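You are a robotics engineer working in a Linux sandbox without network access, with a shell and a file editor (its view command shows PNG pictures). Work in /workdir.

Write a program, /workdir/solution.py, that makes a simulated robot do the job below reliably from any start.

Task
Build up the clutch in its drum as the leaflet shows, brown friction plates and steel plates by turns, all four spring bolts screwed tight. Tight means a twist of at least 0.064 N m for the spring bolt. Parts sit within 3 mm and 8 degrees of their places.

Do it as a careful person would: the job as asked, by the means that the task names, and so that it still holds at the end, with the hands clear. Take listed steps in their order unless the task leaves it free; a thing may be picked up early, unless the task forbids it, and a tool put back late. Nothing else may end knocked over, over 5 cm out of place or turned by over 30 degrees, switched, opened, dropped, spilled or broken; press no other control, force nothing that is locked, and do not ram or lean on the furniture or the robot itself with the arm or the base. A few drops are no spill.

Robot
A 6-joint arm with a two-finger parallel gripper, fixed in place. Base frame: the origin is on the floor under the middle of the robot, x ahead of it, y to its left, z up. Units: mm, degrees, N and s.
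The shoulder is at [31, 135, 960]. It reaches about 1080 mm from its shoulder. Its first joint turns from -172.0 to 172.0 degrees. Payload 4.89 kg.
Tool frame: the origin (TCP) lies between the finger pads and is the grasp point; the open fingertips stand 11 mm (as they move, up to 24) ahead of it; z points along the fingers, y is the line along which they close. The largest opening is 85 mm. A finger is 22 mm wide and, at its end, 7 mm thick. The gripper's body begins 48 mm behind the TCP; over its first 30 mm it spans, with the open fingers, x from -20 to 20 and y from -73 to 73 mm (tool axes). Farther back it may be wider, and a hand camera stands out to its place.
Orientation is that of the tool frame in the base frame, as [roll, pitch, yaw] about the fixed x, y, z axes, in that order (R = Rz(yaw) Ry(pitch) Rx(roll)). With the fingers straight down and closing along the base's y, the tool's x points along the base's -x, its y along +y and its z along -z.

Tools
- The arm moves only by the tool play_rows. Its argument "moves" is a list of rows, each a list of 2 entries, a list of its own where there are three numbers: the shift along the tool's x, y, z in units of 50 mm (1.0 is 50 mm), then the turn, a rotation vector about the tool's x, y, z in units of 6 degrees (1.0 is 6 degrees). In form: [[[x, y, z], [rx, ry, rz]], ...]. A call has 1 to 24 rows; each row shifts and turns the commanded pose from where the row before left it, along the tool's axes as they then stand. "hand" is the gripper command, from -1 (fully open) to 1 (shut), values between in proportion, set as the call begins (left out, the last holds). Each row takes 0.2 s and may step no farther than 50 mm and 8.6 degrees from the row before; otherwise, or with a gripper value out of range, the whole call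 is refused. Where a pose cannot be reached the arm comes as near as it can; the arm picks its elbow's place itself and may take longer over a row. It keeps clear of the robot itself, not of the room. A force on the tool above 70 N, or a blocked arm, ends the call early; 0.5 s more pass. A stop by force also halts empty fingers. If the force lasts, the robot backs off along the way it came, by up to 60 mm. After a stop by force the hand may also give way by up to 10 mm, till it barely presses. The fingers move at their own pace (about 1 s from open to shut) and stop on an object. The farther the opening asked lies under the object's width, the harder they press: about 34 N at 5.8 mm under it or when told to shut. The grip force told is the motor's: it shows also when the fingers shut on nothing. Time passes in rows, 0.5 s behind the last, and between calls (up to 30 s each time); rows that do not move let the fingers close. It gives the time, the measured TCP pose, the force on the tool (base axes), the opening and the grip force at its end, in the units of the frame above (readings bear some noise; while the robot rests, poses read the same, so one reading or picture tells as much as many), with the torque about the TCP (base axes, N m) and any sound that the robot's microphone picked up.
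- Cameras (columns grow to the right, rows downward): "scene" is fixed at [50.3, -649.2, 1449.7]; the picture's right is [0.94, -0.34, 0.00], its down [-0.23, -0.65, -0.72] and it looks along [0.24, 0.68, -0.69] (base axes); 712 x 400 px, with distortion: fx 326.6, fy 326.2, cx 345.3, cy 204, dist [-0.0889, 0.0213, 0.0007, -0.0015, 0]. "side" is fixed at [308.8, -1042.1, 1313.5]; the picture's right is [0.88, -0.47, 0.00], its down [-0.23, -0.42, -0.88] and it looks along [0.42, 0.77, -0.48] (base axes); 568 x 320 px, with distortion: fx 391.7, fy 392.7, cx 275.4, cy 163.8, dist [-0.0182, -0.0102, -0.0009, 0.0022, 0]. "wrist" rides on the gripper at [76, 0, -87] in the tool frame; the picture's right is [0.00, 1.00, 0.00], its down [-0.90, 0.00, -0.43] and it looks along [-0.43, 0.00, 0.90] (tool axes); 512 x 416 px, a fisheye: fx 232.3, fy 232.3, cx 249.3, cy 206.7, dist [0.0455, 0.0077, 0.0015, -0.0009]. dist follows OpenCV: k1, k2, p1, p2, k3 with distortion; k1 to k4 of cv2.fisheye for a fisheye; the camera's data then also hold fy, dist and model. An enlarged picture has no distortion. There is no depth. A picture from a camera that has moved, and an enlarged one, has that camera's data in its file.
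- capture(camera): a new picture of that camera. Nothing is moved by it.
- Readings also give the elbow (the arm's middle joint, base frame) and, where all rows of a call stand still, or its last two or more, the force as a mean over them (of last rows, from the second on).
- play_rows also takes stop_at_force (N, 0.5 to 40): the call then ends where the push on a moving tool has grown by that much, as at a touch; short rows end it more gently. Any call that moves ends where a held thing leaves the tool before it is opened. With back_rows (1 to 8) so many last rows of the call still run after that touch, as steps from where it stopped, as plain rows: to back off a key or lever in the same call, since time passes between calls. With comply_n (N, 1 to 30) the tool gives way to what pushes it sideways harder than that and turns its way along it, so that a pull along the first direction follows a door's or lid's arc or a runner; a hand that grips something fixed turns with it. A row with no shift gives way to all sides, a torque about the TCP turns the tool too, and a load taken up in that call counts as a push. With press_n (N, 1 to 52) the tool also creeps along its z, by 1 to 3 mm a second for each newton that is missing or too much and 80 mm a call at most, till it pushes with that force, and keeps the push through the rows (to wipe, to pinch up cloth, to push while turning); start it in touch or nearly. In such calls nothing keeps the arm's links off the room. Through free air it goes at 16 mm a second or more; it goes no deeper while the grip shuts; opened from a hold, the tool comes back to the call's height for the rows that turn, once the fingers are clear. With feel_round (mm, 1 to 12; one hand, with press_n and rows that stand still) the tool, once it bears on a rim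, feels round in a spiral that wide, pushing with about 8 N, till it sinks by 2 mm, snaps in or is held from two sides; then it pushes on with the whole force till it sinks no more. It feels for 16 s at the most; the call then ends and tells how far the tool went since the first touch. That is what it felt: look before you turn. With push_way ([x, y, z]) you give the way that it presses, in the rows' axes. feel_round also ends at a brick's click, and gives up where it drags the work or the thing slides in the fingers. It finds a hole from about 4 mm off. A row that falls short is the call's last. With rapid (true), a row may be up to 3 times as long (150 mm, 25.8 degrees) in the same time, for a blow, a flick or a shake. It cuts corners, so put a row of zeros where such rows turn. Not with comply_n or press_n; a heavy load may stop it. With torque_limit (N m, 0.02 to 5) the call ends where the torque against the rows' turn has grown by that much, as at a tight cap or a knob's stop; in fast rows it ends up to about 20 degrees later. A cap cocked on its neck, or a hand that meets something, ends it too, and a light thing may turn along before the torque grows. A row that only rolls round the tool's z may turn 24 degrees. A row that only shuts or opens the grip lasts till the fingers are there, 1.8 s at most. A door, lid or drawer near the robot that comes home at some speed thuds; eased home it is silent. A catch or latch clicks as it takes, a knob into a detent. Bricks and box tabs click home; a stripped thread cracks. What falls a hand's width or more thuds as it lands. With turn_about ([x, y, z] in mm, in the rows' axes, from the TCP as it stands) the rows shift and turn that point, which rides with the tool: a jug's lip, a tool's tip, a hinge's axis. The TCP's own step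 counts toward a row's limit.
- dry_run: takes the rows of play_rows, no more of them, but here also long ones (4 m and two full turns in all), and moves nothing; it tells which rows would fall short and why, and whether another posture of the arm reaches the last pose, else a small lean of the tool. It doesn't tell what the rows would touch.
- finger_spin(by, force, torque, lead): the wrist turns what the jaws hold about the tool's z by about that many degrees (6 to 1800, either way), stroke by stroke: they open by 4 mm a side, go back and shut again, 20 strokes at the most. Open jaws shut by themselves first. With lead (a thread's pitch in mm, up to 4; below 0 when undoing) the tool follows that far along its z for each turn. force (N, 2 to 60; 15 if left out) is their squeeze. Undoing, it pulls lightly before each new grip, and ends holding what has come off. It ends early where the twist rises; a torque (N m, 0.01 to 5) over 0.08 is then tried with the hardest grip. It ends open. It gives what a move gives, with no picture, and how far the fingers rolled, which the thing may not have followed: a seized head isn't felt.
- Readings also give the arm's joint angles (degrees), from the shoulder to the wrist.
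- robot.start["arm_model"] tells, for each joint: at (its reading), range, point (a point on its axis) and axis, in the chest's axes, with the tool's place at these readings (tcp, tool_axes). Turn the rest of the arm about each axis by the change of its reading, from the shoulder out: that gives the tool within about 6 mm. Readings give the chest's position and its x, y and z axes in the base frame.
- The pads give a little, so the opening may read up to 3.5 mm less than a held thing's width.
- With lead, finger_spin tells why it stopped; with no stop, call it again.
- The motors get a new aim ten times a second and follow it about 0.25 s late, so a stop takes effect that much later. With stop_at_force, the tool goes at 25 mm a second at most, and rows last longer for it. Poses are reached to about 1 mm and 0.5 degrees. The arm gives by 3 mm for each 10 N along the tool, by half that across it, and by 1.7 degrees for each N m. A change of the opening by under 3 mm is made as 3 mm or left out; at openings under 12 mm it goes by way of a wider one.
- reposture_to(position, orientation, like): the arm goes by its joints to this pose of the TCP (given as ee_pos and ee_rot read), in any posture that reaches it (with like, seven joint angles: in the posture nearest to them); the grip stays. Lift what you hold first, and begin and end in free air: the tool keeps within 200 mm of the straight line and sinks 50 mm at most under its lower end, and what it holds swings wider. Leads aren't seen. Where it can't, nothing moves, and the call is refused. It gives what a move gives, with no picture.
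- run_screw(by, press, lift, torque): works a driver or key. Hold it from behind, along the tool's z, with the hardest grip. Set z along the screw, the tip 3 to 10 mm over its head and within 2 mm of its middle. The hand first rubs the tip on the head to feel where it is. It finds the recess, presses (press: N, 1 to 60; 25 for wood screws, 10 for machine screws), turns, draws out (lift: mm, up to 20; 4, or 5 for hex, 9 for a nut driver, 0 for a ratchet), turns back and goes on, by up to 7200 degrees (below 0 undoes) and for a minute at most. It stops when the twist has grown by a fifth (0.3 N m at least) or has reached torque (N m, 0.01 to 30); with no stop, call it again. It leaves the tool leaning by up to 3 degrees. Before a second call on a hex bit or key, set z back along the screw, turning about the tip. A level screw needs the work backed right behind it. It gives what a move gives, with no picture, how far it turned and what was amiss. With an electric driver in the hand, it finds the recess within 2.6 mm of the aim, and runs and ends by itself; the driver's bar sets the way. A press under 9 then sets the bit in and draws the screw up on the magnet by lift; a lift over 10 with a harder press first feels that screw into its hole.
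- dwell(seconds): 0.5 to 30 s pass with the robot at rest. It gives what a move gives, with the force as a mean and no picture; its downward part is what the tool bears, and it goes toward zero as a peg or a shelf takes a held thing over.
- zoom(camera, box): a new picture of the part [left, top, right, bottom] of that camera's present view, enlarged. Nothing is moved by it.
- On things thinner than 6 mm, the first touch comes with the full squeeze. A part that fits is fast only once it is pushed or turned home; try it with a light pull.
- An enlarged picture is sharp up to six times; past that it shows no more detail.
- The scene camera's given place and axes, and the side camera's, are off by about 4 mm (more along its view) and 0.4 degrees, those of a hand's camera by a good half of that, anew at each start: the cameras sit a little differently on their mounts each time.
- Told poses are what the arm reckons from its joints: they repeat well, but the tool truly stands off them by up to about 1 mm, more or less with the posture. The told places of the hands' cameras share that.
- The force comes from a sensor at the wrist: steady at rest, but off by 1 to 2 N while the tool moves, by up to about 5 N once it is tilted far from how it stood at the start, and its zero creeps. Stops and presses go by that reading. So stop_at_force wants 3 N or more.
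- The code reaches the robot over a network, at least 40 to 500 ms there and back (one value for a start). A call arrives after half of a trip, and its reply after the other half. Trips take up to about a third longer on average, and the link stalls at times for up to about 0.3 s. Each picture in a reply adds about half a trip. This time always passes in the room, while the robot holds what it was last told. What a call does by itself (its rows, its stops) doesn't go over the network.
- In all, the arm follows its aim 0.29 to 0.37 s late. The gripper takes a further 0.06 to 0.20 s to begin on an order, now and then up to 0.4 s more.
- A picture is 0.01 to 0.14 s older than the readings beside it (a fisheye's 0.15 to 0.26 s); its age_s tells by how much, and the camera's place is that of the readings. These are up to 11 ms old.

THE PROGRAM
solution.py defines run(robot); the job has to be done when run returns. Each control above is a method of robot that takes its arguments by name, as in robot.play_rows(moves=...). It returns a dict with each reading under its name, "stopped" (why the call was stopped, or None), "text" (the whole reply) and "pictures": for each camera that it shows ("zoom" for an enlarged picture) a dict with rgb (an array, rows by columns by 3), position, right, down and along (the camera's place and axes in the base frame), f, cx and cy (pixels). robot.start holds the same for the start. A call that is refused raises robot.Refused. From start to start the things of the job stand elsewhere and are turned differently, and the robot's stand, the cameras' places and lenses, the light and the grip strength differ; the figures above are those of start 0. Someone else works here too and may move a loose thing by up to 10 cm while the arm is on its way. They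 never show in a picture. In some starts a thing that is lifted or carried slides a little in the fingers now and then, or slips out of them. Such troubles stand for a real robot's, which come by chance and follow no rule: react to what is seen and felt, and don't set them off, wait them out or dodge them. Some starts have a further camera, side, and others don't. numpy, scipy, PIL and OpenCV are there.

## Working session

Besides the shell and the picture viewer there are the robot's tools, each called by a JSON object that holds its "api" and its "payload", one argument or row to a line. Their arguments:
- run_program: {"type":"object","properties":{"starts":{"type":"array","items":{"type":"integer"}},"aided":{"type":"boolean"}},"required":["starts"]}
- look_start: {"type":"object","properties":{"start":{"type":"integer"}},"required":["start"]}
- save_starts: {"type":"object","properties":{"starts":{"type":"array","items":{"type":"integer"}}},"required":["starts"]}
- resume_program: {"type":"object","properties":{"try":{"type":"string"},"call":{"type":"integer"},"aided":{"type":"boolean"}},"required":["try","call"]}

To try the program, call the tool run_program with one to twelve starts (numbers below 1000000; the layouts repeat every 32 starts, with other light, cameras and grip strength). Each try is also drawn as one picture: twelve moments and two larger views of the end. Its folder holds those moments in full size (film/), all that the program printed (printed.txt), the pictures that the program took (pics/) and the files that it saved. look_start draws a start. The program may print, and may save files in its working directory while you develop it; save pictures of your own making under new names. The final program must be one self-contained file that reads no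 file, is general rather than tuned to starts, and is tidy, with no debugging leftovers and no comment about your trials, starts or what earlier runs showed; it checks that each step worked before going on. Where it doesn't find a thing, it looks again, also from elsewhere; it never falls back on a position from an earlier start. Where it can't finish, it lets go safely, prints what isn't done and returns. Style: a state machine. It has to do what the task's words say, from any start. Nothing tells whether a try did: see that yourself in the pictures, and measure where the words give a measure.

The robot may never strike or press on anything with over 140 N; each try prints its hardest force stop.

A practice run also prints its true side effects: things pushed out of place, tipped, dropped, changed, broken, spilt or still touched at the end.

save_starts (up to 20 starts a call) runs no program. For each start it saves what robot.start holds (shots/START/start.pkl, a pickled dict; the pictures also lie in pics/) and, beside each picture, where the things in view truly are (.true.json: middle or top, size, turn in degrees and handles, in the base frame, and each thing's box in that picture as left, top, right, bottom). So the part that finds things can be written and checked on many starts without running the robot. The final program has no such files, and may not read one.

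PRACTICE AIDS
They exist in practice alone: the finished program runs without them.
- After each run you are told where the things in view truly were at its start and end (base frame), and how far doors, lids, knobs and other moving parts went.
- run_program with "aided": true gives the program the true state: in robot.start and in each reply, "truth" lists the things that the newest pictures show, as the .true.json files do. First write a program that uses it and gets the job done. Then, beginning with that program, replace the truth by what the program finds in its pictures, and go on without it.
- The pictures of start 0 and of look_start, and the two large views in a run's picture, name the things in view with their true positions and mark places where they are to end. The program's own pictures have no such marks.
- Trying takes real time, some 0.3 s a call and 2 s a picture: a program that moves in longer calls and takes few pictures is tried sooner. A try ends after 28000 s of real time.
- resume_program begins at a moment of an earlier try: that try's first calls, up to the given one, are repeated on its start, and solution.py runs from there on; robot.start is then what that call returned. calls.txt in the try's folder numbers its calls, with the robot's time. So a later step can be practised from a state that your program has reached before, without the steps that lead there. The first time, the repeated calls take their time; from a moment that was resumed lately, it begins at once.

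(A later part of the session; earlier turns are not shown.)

```bash
cd /workdir && ls && wc -l src/*.py && grep -n "flush" src/*.py && cat dev/build.sh dev/t_dev.py dev/t_stop.py dev/t_quick.py
```

```text
dev
pics
runs
shots
solution.py
src
start0
  122 src/a_geometry.py
  255 src/b_shapes.py
  151 src/c_arm.py
  320 src/d_vision.py
  148 src/e_bench.py
  181 src/f_grips.py
  622 src/g_job.py
 1799 total
src/f_grips.py:15:    A grip that is `flush` takes a flat part off a bare top with the corners
src/f_grips.py:19:    def __init__(self, cost, closing, lean, height, across, overlap, width, room, hold, flush=False):
src/f_grips.py:20:        self.cost, self.closing, self.width, self.hold, self.flush = cost, closing, width, hold, flush
src/f_grips.py:42:                       (middle + below - corner * sine) / cosine, width, room, hold, flush=below == 0)
src/f_grips.py:119:    def gap(self, shape, pose, flush=False):
src/f_grips.py:120:        """About how much room a thing would have; if it is flush, apart from the top that it stands on."""
src/f_grips.py:122:        low, high = corners.min(0) - [6, 6, -2.5 if flush else 6], corners.max(0) + 6
src/f_grips.py:124:        return min(corners[:, 2].min() - self.top + 6 * flush, shape.gap(pose.inv(self.points[near])))
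src/f_grips.py:126:    def room(self, tool, openings, flush=False):
src/f_grips.py:133:                least = min(least, self.gap(hand_shape(round(opening)), tool, flush))
src/f_grips.py:169:        return surroundings.room(tool, (grip.entry, grip.width), grip.flush)
src/g_job.py:379:        log('grasp', 'lean', between(-tool.axis, UP), 'entry', grip.entry, 'cost', grip.cost, 'flush' * grip.flush)
src/g_job.py:386:                   or arm.feel_to(tool.raised(3.5 * grip.flush), -18 * tool.axis, 5))
src/g_job.py:389:        if stopped and short > 2.0 + 3.5 * grip.flush:
src/g_job.py:392:        if grip.flush:
src/g_job.py:395:            log('flush', arm.pose.p - tool.p, turn_vector(arm.pose.R @ tool.R.T) @ tool.R, arm.force, np.array(arm.reading['ft_torque']) * 10)
#!/bin/bash
# builds main.py (the program) and solution.py (the program plus optional development trailers)
cd /workdir
cat src/[a-z]_*.py > dev/main.py
cp dev/main.py solution.py
for t in "$@"; do cat dev/$t >> solution.py; done
python3 -c "import ast;ast.parse(open('/workdir/solution.py').read())"


# ======== development trailer ========
import os, pickle, time, sys, io, base64, traceback

def _fmt(x):
    if isinstance(x, Thing): return f'<{x.shape.name.split()[0]} {_fmt(x.middle)} y{x.pose.yaw:.0f} t{x.pose.tilt:.1f}>'
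    if isinstance(x, Pose): return f'P{_fmt(x.p)}{_fmt(turn_vector(x.R))}'
    if isinstance(x, np.ndarray): return '[' + ' '.join(f'{v:.1f}' for v in x.ravel()) + ']'
    if isinstance(x, (float, np.floating)): return f'{x:.2f}'
    if isinstance(x, (list, tuple)): return '(' + ', '.join(_fmt(v) for v in x) + ')'
    if isinstance(x, Shape): return x.name.split()[0]
    x = str(x)
    return 'PUSH' if 'as much as was asked' in x else 'TWIST' if 'twist at the wrist rose' in x else x

_LOG = {'f': None, 'r': None, 'e': None, 'depth': 0}

def log(*items):
    r = _LOG['r']
    print(f'#{r.n} t{r.t:.0f}' if r else '', *[_fmt(i) for i in items], file=_LOG['f'], flush=True)

class Recorder:
    def __init__(s, robot):
        s.robot, s.start, s.Refused, s.n, s.t = robot, robot.start, robot.Refused, 0, 0
        s.f = open('record.pkl', 'wb'); pickle.dump(s.pack(robot.start), s.f)
    @staticmethod
    def pack(r):
        r = dict(r)
        if r.get('pictures'):
            r['pictures'] = {k: {**v, 'rgb': cv2.imencode('.png', v['rgb'])[1]} for k, v in r['pictures'].items()}
        return r
    def __getattr__(s, name):
        def call(**kw):
            s.n += 1
            try: r = getattr(s.robot, name)(**kw)
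            except s.Refused as e:
                pickle.dump((name, kw, str(e)), s.f); s.f.flush(); raise
            s.t = r.get('time_s', s.t)
            pickle.dump((name, kw, s.pack(r)), s.f); s.f.flush()
            if r.get('stopped') and not {'stop_at_force', 'torque', 'feel_round'} & set(kw): log('STOPPED', r['stopped'][:110])
            if 'sound' in r and r['sound']: log('SOUND', r['sound'])
            return r
        return call

_G = globals()

def freeze(x):
    names = {id(v): k for k, v in _G.items() if isinstance(v, Shape) or (isinstance(v, type) and v.__module__ == _G['__name__'])}
    class P(pickle.Pickler):
        def persistent_id(s, o):
            if o is _LOG['r'] and o is not None: return 'robot'
            if isinstance(o, View): return ('view', o.n, o.opening, o.centre.tolist())
            if isinstance(o, Shape) and o.name == 'hand': return 'CAMERA_HOUSING'
            return names.get(id(o))
    f = io.BytesIO(); P(f).dump(x); return f.getvalue()

def thaw(b, robot=None, view=None):
    class U(pickle.Unpickler):
        def persistent_load(s, k): return robot if k == 'robot' else (view and view(*k[1:])) if isinstance(k, tuple) else _G[k]
    return U(io.BytesIO(b)).load()

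def _event(kind, name, x):
    if _LOG['e']:
        pickle.dump((kind, name, _LOG['r'].n, freeze(x)), _LOG['e']); _LOG['e'].flush()

_look = Camera.look
def _looked(self, *a):
    v = _look(self, *a); v.n = self.arm.robot.n; v.opening = self.arm.opening; return v
Camera.look = _looked

def _traced(f):
    def g(*a, **k):
        _LOG['depth'] += 1
        try: out = f(*a, **k)
        finally: _LOG['depth'] -= 1
        if not _LOG['depth']: _event(f.__name__, sys._getframe(1).f_code.co_name, (a, k, out))
        return out
    return g
fit, identify = _traced(fit), _traced(identify)

def _state(f):
    def g(self):
        _event('state', f.__name__, self)
        return f(self)
    g.__name__ = f.__name__
    return g
for _n in ("find_drum survey choose locate search grasp dropped put_aside carry align insert verify screw finish settle inspect").split():
    if hasattr(Job, _n): setattr(Job, _n, _state(getattr(Job, _n)))

_run = run
_RESUME = None

def run(robot):
    _LOG['f'] = open('log.txt', 'w'); _LOG['r'] = Recorder(robot); _LOG['e'] = open('events.pkl', 'wb')
    try:
        if _RESUME:
            _, state, frozen = min(_RESUME, key=lambda r: abs(r[0] - robot.start.get('time_s', 0)))
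            job = thaw(base64.b64decode(frozen), _LOG['r'])
            job.__dict__.setdefault('tried', [])
            job.work(getattr(job, state))
        else:
            _run(_LOG['r'])
    except Exception:
        log(traceback.format_exc()[-700:]); print(traceback.format_exc()[-150:])
    log('cpu', time.process_time())

_choose = Job.choose
def _until(self):
    self.__dict__.setdefault('first', len(self.bench.fitted))
    if len(self.bench.fitted) >= self.first + 2: return None
    return _choose(self)
Job.choose = _until

SCREWED_DOWN = 9
_ga = Recorder.__getattr__
def _short(s, name):
    call = _ga(s, name)
    if name != 'finger_spin': return call
    def spin(**kw):
        r = dict(call(**{**kw, 'by': 100})); r['stopped'] = 'the twist at the wrist rose to the torque asked for'; return r
    return spin
Recorder.__getattr__ = _short
```

```bash
cd /workdir && sed -i 's/flush=below == 0)/flush=bool(below == 0))/' src/f_grips.py && cat src/a_geometry.py src/b_shapes.py src/c_arm.py
```

```text
"""Builds up a multi-plate clutch in its drum.

Order of the leaflet: thrust washer, hub, four friction plates and three steel
plates by turns, pressure plate, four springs, four spring bolts.

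Every part is found by fitting a model of its edges to pictures of the wrist
camera, is measured again in the hand, and is checked where it was put.
Lengths are in mm and angles in degrees.
"""
import contextlib
import functools
import itertools

import cv2
import numpy as np
from scipy.spatial import ConvexHull
from scipy.spatial.transform import Rotation

UP = np.array([0.0, 0.0, 1.0])


# ---------------------------------------------------------------- geometry

def unit(v):
    return v / np.maximum(np.linalg.norm(v, axis=-1, keepdims=True), 1e-9)


def turn(vector):
    """Rotation matrix of a rotation vector."""
    return cv2.Rodrigues(np.radians(np.asarray(vector, float)))[0]


def turn_vector(matrix):
    return Rotation.from_matrix(matrix).as_rotvec(degrees=True)


def about_z(angle):
    return turn([0, 0, angle])


def heading(angle):
    return about_z(angle)[:, 0]


def bearing(v):
    return float(np.degrees(np.arctan2(v[1], v[0])))


def wrap(angle, period=360.0):
    return (angle + period / 2) % period - period / 2


def between(a, b):
    return float(np.degrees(np.arctan2(np.linalg.norm(np.cross(a, b)), a @ b)))


def swing(a, b):
    """The least rotation that takes direction a to direction b."""
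    axis = np.cross(a, b)
    if np.linalg.norm(axis) < 1e-9:
        axis = np.cross(a, [1.0, 0.1, 0.0])
    return turn(unit(axis) * between(a, b))


def apart(a, b):
    """Distance as seen from above."""
    return float(np.hypot(a[0] - b[0], a[1] - b[1]))


def at_height(p, z):
    return np.array([p[0], p[1], z], float)


def grid(half, step):
    """Level shifts that fill a square."""
    steps = np.arange(-int(half / step), int(half / step) + 1) * step
    return np.stack([*np.meshgrid(steps, steps), np.zeros((len(steps),) * 2)], -1)


class Pose:
    """A place and an orientation."""

    def __init__(self, p=(0, 0, 0), R=None):
        self.p = np.array(p, float)
        self.R = np.eye(3) if R is None else np.array(R, float)

    def __matmul__(self, other):
        return Pose(self(other.p), self.R @ other.R)

    def __call__(self, points):
        return np.asarray(points, float) @ self.R.T + self.p

    @property
    def inv(self):
        return Pose(-self.p @ self.R, self.R.T)

    @property
    def axis(self):
        return self.R[:, 2]

    @property
    def tilt(self):
        return between(self.axis, UP)

    @property
    def yaw(self):
        return bearing((swing(self.axis, UP) @ self.R)[:, 0])

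    def shifted(self, by):
        return Pose(self.p + by, self.R)

    def raised(self, by):
        return self.shifted(UP * by)

    def varied(self, x):
        """Shifted by x[:3] and turned by x[3:], both in its own axes."""
        return self @ Pose(x[:3], turn(x[3:]))


def level(p, yaw=0.0):
    return Pose(p, about_z(yaw))


# ------------------------------------------------------- shapes of the parts
# An edge point is a row: place (3), direction (3), shade.  Shade 1 says that
# the face on the left of the direction is the darker one, 0 says nothing.

def arc(r, z, count, start=0.0, end=360.0, centre=(0, 0), shade=0):
    a = np.radians(start + (end - start) * (np.arange(count) + 0.5) / count)
    c, s, one = np.cos(a), np.sin(a), np.ones(count)
    return np.c_[centre[0] + r * c, centre[1] + r * s, z * one, -s, c, 0 * one, shade * one]


def line(a, b, count, shade=0):
    a, b = np.array(a, float), np.array(b, float)
    t = (np.arange(count)[:, None] + 1.0) / (count + 1)
    return np.c_[a + (b - a) * t, np.tile([*unit(b - a), shade], (count, 1))]


def chain(corners, count, closed=False):
    corners = list(corners) + ([corners[0]] if closed else [])
    return np.vstack([line(a, b, count) for a, b in zip(corners, corners[1:])])


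def band(inner, outer, z):
    """The outline of a ring, which has the ring on its left."""
    return np.vstack([arc(outer, z, 60), arc(inner, z, 50) * [1, 1, 1, -1, -1, -1, 1]])


def placed(edges, pose):
    return np.c_[pose(edges[:, :3]), edges[:, 3:6] @ pose.R.T, edges[:, 6]]


def around(count, edges, first=0.0):
    edges = np.vstack(edges)
    return np.vstack([placed(edges, level((0, 0, 0), first + 360 * i / count)) for i in range(count)])


def quad(r1, w1, r2, w2, z):
    return np.array([[r1, -w1, z], [r2, -w2, z], [r2, w2, z], [r1, w1, z]], float)


def square(half, z):
    return quad(-half, half, half, half, z)


def box(x, y, z):
    return np.array(list(itertools.product(x, y, z)), float)


def cylinder(r, z0, z1, centre=(0, 0), sides=20):
    return np.vstack([arc(r, z, sides, centre=centre)[:, :3] for z in (z0, z1)])


def copies(count, corners, first=0.0):
    return [np.vstack(corners) @ about_z(first + 360 * i / count).T for i in range(count)]


def ring(inner, outer, z0, z1):
    sector = [arc(inner / np.cos(np.radians(15)), z, 2, -15, 45)[:, :3] for z in (z0, z1)]
    return copies(12, sector + [arc(outer, z, 3, -7.5, 37.5)[:, :3] for z in (z0, z1)])


class Shape:
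    """A thing's edges, the convex lumps that make it up, and its round shafts.

    The origin is the middle of its underside.  `period` is the turn after
    which it looks the same, and `tilts` are the angles at which it comes to
    rest.  `outline` bounds a flat face that is easy to spot, by its edges or,
    if there is one, by its `tint` (weights of red, green and blue).
    """

    def __init__(self, name, edges, lumps, period=360.0, outline=None, tint=None, shafts=(), tilts=(0,)):
        self.name, self.period, self.shafts, self.tilts = name, period, shafts, tilts
        self.outline, self.tint = outline, tint
        self.edges = np.vstack(edges) if edges else np.zeros((0, 7))
        self.lumps = list(lumps)
        self.planes = [np.unique(ConvexHull(lump).equations.round(5), axis=0) for lump in self.lumps]
        self.corners = np.vstack(self.lumps)
        self.height = self.corners[:, 2].max()
        self.middle = UP * (self.height + self.corners[:, 2].min()) / 2
        self.radius = np.linalg.norm(self.corners - self.middle, axis=1).max()

    def skin(self):
        """Points all over the surface, about 2 mm apart."""
        points = []
        for lump in self.lumps:
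            for a, b, c in lump[ConvexHull(lump).simplices]:
                u, v = (np.linspace(0, 1, int(np.linalg.norm(p - a) / 2) + 2) for p in (b, c))
                u, v = (w.ravel() for w in np.meshgrid(u, v))
                points.append((a + np.outer(u, b - a) + np.outer(v, c - a))[u + v <= 1.001])
        points = np.vstack(points)
        return points[np.unique((points / 1.5).round(), axis=0, return_index=True)[1]]

    def hides(self, points, eye):
        """Which points (own axes) this thing hides from the eye."""
        hidden = np.zeros(len(points), bool)
        sight = unit(eye - points)
        if not (np.linalg.norm(np.cross(points - self.middle, sight), axis=1) < self.radius).any():
            return hidden
        for planes in self.planes:
            rate = sight @ planes[:, :3].T
            reach = -(points @ planes[:, :3].T + planes[:, 3] + 0.2) / np.where(abs(rate) < 1e-9, 1e-9, rate)
            enter = np.where(rate < 0, reach, 0).max(1)
            hidden |= enter < np.where(rate >= 0, reach, np.inf).min(1)
        return hidden

    def gap(self, points):
        """About how near the points (own axes) come to this thing; below 0 they are inside."""
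        least = 6.0
        for lump, planes in zip(self.lumps, self.planes):
            near = points[((points > lump.min(0) - least) & (points < lump.max(0) + least)).all(1)]
            if len(near):
                least = min(least, (near @ planes[:, :3].T + planes[:, 3]).max(1).min())
        return least

    def seen_from(self, eye):
        """The edge points, shaft outlines included, that show from the eye (own axes)."""
        edges = [self.edges]
        for r, z0, z1, centre, count in self.shafts:
            edges += shaft_sides(r, z0, z1, centre, count, eye)[0]
        edges = np.vstack(edges)
        return edges[~self.hides(edges[:, :3], eye)]


def shaft_sides(r, z0, z1, centre, count, eye):
    """The two lines that bound a shaft, the eye's bearing, and their angle from it."""
    to_eye = eye[:2] - np.array(centre)
    spread = np.degrees(np.arccos(min(1.0, r / max(np.hypot(*to_eye), 1e-6))))
    feet = [r * heading(bearing(to_eye) + side * spread) + [*centre, 0] for side in (-1, 1)]
    sides = [line(feet[0] + UP * z0, feet[0] + UP * z1, count), line(feet[1] + UP * z1, feet[1] + UP * z0, count)]
    return sides, bearing(to_eye), spread


class Sleeve(Shape):
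    """A round thing that is known by the outline of its colour alone."""

    def __init__(self, name, lumps, outer, bore, ends, **more):
        super().__init__(name, [], lumps, 1, **more)
        self.outer, self.bore, self.ends = outer, bore, ends

    def seen_from(self, eye):
        parts = []
        for r, shade in [(self.outer, 1), (self.bore, -1)][:2 if self.bore else 1]:
            sides, facing, spread = shaft_sides(r, *self.ends, (0, 0), int(self.height / 3), eye)
            rims = []
            for z, outward in zip(self.ends, (-shade, shade)):
                rim = arc(r, z, int(20 + r))
                front = abs(wrap(np.degrees(np.arctan2(rim[:, 1], rim[:, 0])) - facing)) < spread
                rims.append(rim[front != ((eye[2] - z) * outward > 0)])
            edges = np.vstack(rims + (sides if spread > 25 else []))
            edges[:, 6] = -shade * np.sign((np.cross(edges[:, :3] - self.middle, edges[:, 3:6]) * (eye - edges[:, :3])).sum(1))
            parts.append(edges)
        return np.vstack(parts)


BOARD_TOP, RAIL_TOP = 9.0, 17.0
DRUM_FLOOR, DRUM_TOP, SHAFT_TOP = 40.0, 73.1, 62.0
HUB_FLANGE, HUB_WALL_TOP, POST_TOP = 4.0, 22.9, 51.0
POST_CIRCLE, POST_RADIUS, KNOB_RADIUS, KNOB_TOP = 26.0, 5.9, 10.4, 21.0
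POSTS = [POST_CIRCLE * heading(45 + 90 * i) for i in range(4)]
SPRING_RADIUS, SPRING_LENGTH = 9.5, 22.0
SHANK, FLANGE_TOP, BOLT_LENGTH, FLANGE_RADIUS, HEAD_WIDTH = 12.0, 14.5, 24.0, 10.5, 12.0


def drum_shape():
    top = quad(59.2, 6.0, 64.2, 7.55, DRUM_TOP)
    neck, foot = (quad(57.25, 8.56, 63.45, 10.3, z) for z in (DRUM_TOP - 3, DRUM_FLOOR))
    finger = [chain(top[[2, 3, 0, 1]], 2), line(neck[3], neck[0], 2), line(foot[3], foot[0], 2)]
    finger += [line(a, b, 2) for a, b in zip(neck, foot)]
    finger += [line((64.2, 7.55 * s, DRUM_TOP), (64.8, 0, DRUM_TOP), 1) for s in (-1, 1)]
    shaft = [square(3.6, SHAFT_TOP), square(6, SHAFT_TOP - 3.6), square(6, DRUM_FLOOR)]
    edges = [around(12, finger, 15), chain(shaft[0], 2, True), chain(shaft[1], 3, True)]
    lumps = copies(12, [top, neck, foot], 15) + [np.vstack(shaft), cylinder(63.5, 32, DRUM_FLOOR, sides=36)]
    lumps += [cylinder(77, 8, 32, sides=36)] + copies(4, [cylinder(5.5, 8, 12, (70, 70), 6)])
    return Shape('drum', edges, lumps, 90, chain(square(81, 7.5), 30, True), (-1, 0, 1))


def hub_shape():
    top = quad(39.4, 3.7, 42.1, 3.7, HUB_WALL_TOP)
    neck, foot = (quad(38.9, 6.2, 42.9, 7.4, z) for z in (HUB_WALL_TOP - 3, HUB_FLANGE))
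    spline = [chain(top, 1), line(neck[1], foot[1], 1), line(neck[2], foot[2], 1), arc(39.4, HUB_WALL_TOP, 1, 10, 20)]
    edges = [arc(55, HUB_FLANGE, 48), arc(34.7, HUB_WALL_TOP, 36), arc(12.5, 16, 12), around(12, spline, 15),
             chain(square(6.25, 16), 3, True)]
    edges += [arc(3.1, POST_TOP - 1.1, 8, centre=post) for post in POSTS]
    lumps = copies(12, [top, neck, foot], 15) + ring(34.7, 39.4, HUB_FLANGE, HUB_WALL_TOP)
    lumps += [cylinder(POST_RADIUS, HUB_FLANGE, POST_TOP - 1.3, post, 10) for post in POSTS]
    lumps += [cylinder(55, 0, HUB_FLANGE, sides=36)]
    shafts = [(POST_RADIUS, 28, POST_TOP, post[:2], 4) for post in POSTS]
    return Shape('hub', edges, lumps, 90, arc(55, HUB_FLANGE, 120), shafts=shafts)


def friction_shape(z=3.5):
    pad = [arc(54.3, z, 2, 1.5, 13.5, shade=1), arc(45.3, z, 2, 1.5, 13.5, shade=-1)]
    groove = [line((45.3, 0.65 * s, z), (54.3, 0.65 * s, z), 1, s) for s in (-1, 1)]
    tab = chain(quad(56, 5.9, 63.6, 5.9, z - 1), 2)
    lumps = ring(45, 55, 0, z) + copies(12, [box((55, 63.6), (-5.9, 5.9), (1, z - 1))])
    return Shape('friction plate', [around(24, pad + groove), around(12, [tab])], lumps, 30, band(45.3, 54.3, z), (1.5, -1.5, 0))


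def steel_shape(z=2.0):
    tooth = quad(40.4, 3.5, 44.3, 3.5, z)
    sector = [arc(55, z, 5, 0, 30), arc(44.45, z, 3, 7, 23), line(tooth[0], tooth[3], 3),
              line(tooth[0], tooth[1], 2), line(tooth[3], tooth[2], 2)]
    lumps = ring(44.45, 55, 0, z) + copies(12, [box((40.4, 45), (-3.5, 3.5), (0, z))])
    return Shape('steel plate', [around(12, sector)], lumps, 30, arc(55, z, 120))


def pressure_shape(z=4.0):
    edges = [arc(55, z, 60), arc(8.5, KNOB_TOP, 16, shade=1), arc(4.95, KNOB_TOP, 12, shade=-1)]
    edges += [arc(6.5, z, 16, centre=post) for post in POSTS]
    lumps = [cylinder(KNOB_RADIUS, z, KNOB_TOP), cylinder(55, 0, z, sides=36)]
    return Shape('pressure plate', edges, lumps, 90, arc(55, z, 120), shafts=[(KNOB_RADIUS, z, KNOB_TOP, (0, 0), 4)])


def bolt_shape():
    top, neck, foot = (arc(width / 3 ** 0.5, z, 6)[:, :3]
                       for width, z in ((10.8, BOLT_LENGTH), (HEAD_WIDTH, BOLT_LENGTH - 0.7), (HEAD_WIDTH, FLANGE_TOP)))
    edges = [arc(FLANGE_RADIUS, FLANGE_TOP, 32), chain((top + neck) / 2, 3, True), chain(foot, 2, True), arc(2.7, 0.2, 8)]
    edges += [line(a, b, 2) for a, b in zip(neck, foot)] + [arc(FLANGE_RADIUS, SHANK, 24)]
    shank = np.vstack([cylinder(3, 1.4, SHANK, sides=10), arc(1.8, 0, 10)[:, :3]])
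    lumps = [shank, cylinder(FLANGE_RADIUS + 0.15, SHANK, FLANGE_TOP), np.vstack([top, neck, foot])]
    return Shape('bolt', edges, lumps, 60, shafts=[(3, 0, SHANK, (0, 0), 6)], tilts=(0, 54, 114, 180))


def kit_shape():
    """The small board, with the washer's bar, four bolt holders and four spring pegs."""
    edges = [chain(square(66, BOARD_TOP), 15, True)]
    lumps = [box((-66, 66), (-66, 66), (0, BOARD_TOP)), box((-49, -41), (24, 66), (BOARD_TOP, RAIL_TOP))]
    for x, y in ((-45, 0), (-45, -45), (0, 45), (0, 0)):
        edges += [chain(square(8.5, 25) + [x, y, 0], 3, True), arc(3.25, 25, 8, centre=(x, y))]
        lumps.append(box((x - 8.5, x + 8.5), (y - 8.5, y + 8.5), (BOARD_TOP, 25)))
    for centre in ((0, -45), (45, 45), (45, 0), (45, -45)):
        edges.append(arc(4.25, 16, 8, centre=centre))
        lumps.append(cylinder(4.25, BOARD_TOP, 16, centre, 8))
    return Shape('kit board', edges, lumps, 360, chain(square(66, BOARD_TOP), 30, True), (1, 0, -1))


def rack_shape():
    """A large board on whose rails the plates lie."""
    edges, lumps = [chain(square(149, BOARD_TOP), 25, True)], [box((-149, 149), (-149, 149), (0, BOARD_TOP))]
    for x in (-108, -52, 52, 108):
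        edges += [line((x + side, -145, RAIL_TOP), (x + side, 145, RAIL_TOP), 16) for side in (-3.5, 3.5)]
        lumps.append(box((x - 3.5, x + 3.5), (-145, 145), (BOARD_TOP, RAIL_TOP)))
    return Shape('rack', edges, lumps, 180, chain(square(149, BOARD_TOP), 50, True), (1, 0, -1))


DRUM, KIT, RACK = drum_shape(), kit_shape(), rack_shape()
BASE = Shape('base plate', [], [box((-81, 81), (-81, 81), (0, 8))])
KEEP_OUT = Shape('room for the leaflet', [], [box((0, 4), (-190, 190), (0, 270))])
POST = Shape('post', [arc(3.1, -1.1, 20, shade=1), arc(POST_RADIUS - 0.1, -0.9, 24)], [cylinder(POST_RADIUS - 0.2, -20, -1.3)])
HUB, BOLT = hub_shape(), bolt_shape()
FRICTION, STEEL, PRESSURE = friction_shape(), steel_shape(), pressure_shape()
WASHER = Sleeve('washer', ring(9, 19, 0, 2), 19, 9, (0.35, 1.65), outline=band(9, 19, 2), tint=(0.5, 0.5, -1))
SPRING = Sleeve('spring', [cylinder(SPRING_RADIUS, 0, SPRING_LENGTH)], 9, 0, (1, 21.1), tilts=(0, 30, 60, 90))
ORDER = [WASHER, HUB] + [FRICTION, STEEL] * 3 + [FRICTION, PRESSURE] + [SPRING] * 4 + [BOLT] * 4

# ------------------------------------------------------------------ the arm

HAND_DOWN = np.diag([-1.0, 1.0, -1.0])
STILL = [[0, 0, 0], [0, 0, 0]]
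FULL_OPENING = 85.0


def tip_lead(opening):
    """How far the fingertips stand ahead of the TCP; they swing on a parallel link."""
    return float(np.sqrt(57.5 ** 2 - (opening / 2 - 5.7) ** 2)) - 33.0


def hand_down(yaw, back=UP):
    """Tool axes with the wrist towards `back`; at yaw 0 the camera is on the robot's side."""
    return swing(UP, back) @ about_z(yaw) @ HAND_DOWN


@functools.lru_cache(None)
def hand_shape(opening):
    """The gripper, in the tool's axes."""
    y, tip = opening / 2, tip_lead(opening)
    pad = box((-11, 11), (y, y + 7), (tip, tip - 38))
    back = np.vstack([box((-9, 9), (y + 5, y + 7), (tip - 3.5,)), box((-9, 9), (y + 5, y + 13), (tip - 7, tip - 38))])
    link = np.vstack([box((-14, 14), (y + 4, y + 10), (tip - 20,)), box((-20, 20), (y + 1, y + 14), (tip - 38,)),
                      box((-20, 20), (y, y + 31), (tip - 47,)), box((-20, 20), (5, min(73, y + 48)), (-85,))])
    body = [box((-20, 20), (-42, 42), (-60, -80)), box((-38, 38), (-42, 42), (-78, -260))]
    return Shape('hand', [], [lump * [1, side, 1] for lump in (pad, back, link) for side in (-1, 1)] + body)


CAMERA_HOUSING = Shape('camera', [], [box((35, 114), (-34, 34), (-68, -136))])


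class Arm:
    """Moves the tool, keeps track of the commanded pose and knows the arm's reach."""

    def __init__(self, robot):
        self.robot = robot
        self.reading = robot.start
        self.aim = self.pose
        model = robot.start['arm_model']
        points = np.array(model['point']) + robot.start['chest position']
        pitch, wrist_axis = np.array(model['axis'][1]), np.array(model['axis'][5])
        tcp = np.array(model['tcp']) + robot.start['chest position']
        span = lambda a, b: np.linalg.norm(np.cross(points[a] - points[b], pitch))
        self.shoulder = at_height(points[0], points[1][2])
        self.side_offset = (tcp - points[0]) @ pitch
        self.stretch = span(3, 1) + span(4, 3)
        self.wrist_link = abs((points[6] - points[5]) @ wrist_axis)
        self.tool_length = (tcp - points[5]) @ self.pose.axis

    @property
    def pose(self):
        return Pose(self.reading['ee_pos'], Rotation.from_euler('xyz', self.reading['ee_rot'], degrees=True).as_matrix())

    @property
    def opening(self):
        return self.reading['opening']

    @property
    def force(self):
        return np.array(self.reading.get('mean force', self.reading['ft_force']))

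    @property
    def lost_load(self):
        return 'left the tool' in (self.reading['stopped'] or '')

    def pinches(self, width):
        return self.reading['grasp_force'] > 2.5 and -4.5 < self.opening - width < 2.5

    def outward(self, p):
        """Bearing of a place as seen from the arm's first axis."""
        return bearing(p - self.shoulder)

    def posture(self, pose):
        """Reach to spare, the last joint's angle and the two wrist points for a tool pose."""
        wrist = pose.p - self.tool_length * pose.axis
        radius = max(apart(wrist, self.shoulder), self.side_offset + 1)
        pitch = heading(self.outward(wrist) - np.degrees(np.arcsin(self.side_offset / radius)) + 90)
        link = unit(np.cross(pose.axis, pitch))
        forearm_end = wrist - self.wrist_link * link
        spare = self.stretch - np.linalg.norm(forearm_end - self.side_offset * pitch - self.shoulder)
        roll = bearing([-pose.R[:, 0] @ link, pose.R[:, 1] @ link])
        return spare, roll, (wrist, forearm_end, forearm_end - self.side_offset * pitch)

    def reaches(self, pose, spare=4.0):
        left, roll, _ = self.posture(pose)
        return left >= spare and abs(roll) < 160

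    def drawn_in(self, pose, spare=6.0):
        """The pose, brought towards the robot as far as needed to be in reach."""
        for _ in range(8):
            short = spare - self.posture(pose)[0]
            if short <= 0:
                break
            pose = pose.shifted(-(short + 0.2) * heading(self.outward(pose.p)))
        return pose

    def line_to(self, start, goal, step):
        """Poses along a straight way; the hand never rolls through its joint's stop."""
        def split(pose):
            lean = swing(UP, -pose.axis)
            out = self.outward(pose.p)
            return turn_vector(lean), out + wrap(bearing((lean.T @ pose.R @ HAND_DOWN)[:, 0]) - out)
        (lean0, yaw0), (lean1, yaw1) = split(start), split(goal)
        rotation = np.hypot(np.linalg.norm(lean1 - lean0), yaw1 - yaw0)
        count = int(np.ceil(max(np.linalg.norm(goal.p - start.p) / step, rotation / 7.5, 1e-6)))
        return [Pose(start.p + (goal.p - start.p) * t, turn(lean0 + (lean1 - lean0) * t) @ about_z(yaw0 + (yaw1 - yaw0) * t) @ HAND_DOWN)
                for t in np.arange(1, count + 1) / count]

    def move(self, *goals, step=40.0, settle=False, **options):
        """Goes through the goals in straight lines; returns why it stopped early, if it did.

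        Rows are relative, so small errors add up; they are dropped wherever the arm may settle in free air.
        """
        way = [self.aim]
        for goal in goals:
            way += [self.drawn_in(pose, 1.0) for pose in self.line_to(way[-1], goal, step)]
        way += [way[-1]] * 2 * settle
        while len(way) > 1:
            part, way = way[:25], way[min(24, len(way) - 1):]
            steps = [a.inv @ b for a, b in zip(part, part[1:])]
            rows = [[(s.p / 50).round(5).tolist(), (turn_vector(s.R) / 6).round(5).tolist()] for s in steps]
            self.reading = self.robot.play_rows(moves=rows, **options)
            self.aim = part[-1]
            if self.reading['stopped']:
                self.aim = self.nearest_on(part)
                return self.reading['stopped']
        if settle:
            self.aim = self.pose
        return None

    def feel_to(self, goal, back, force):
        """Comes to a goal from the direction `back`, settling once on the way; tells whether it met something."""
        return bool(self.move(goal.shifted(back), step=4, settle=True, stop_at_force=force)
                    or self.move(goal, goal, step=3, stop_at_force=force))

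    def nearest_on(self, way):
        """The pose on a way that the tool got to."""
        now = self.pose
        fine = [pose for a, b in zip(way, way[1:]) for pose in [a] + self.line_to(a, b, 0.25)]
        return min(fine, key=lambda pose: np.linalg.norm(pose.p - now.p) + np.linalg.norm(pose.R - now.R) * 40)

    def rest(self):
        """Lets the arm settle and takes its pose as the commanded one."""
        self.reading = self.robot.play_rows(moves=[STILL] * 2)
        self.aim = self.pose

    def set_hand(self, opening):
        self.reading = self.robot.play_rows(moves=[STILL], hand=float(np.clip(1 - 2 * opening / FULL_OPENING, -1, 1)))
```

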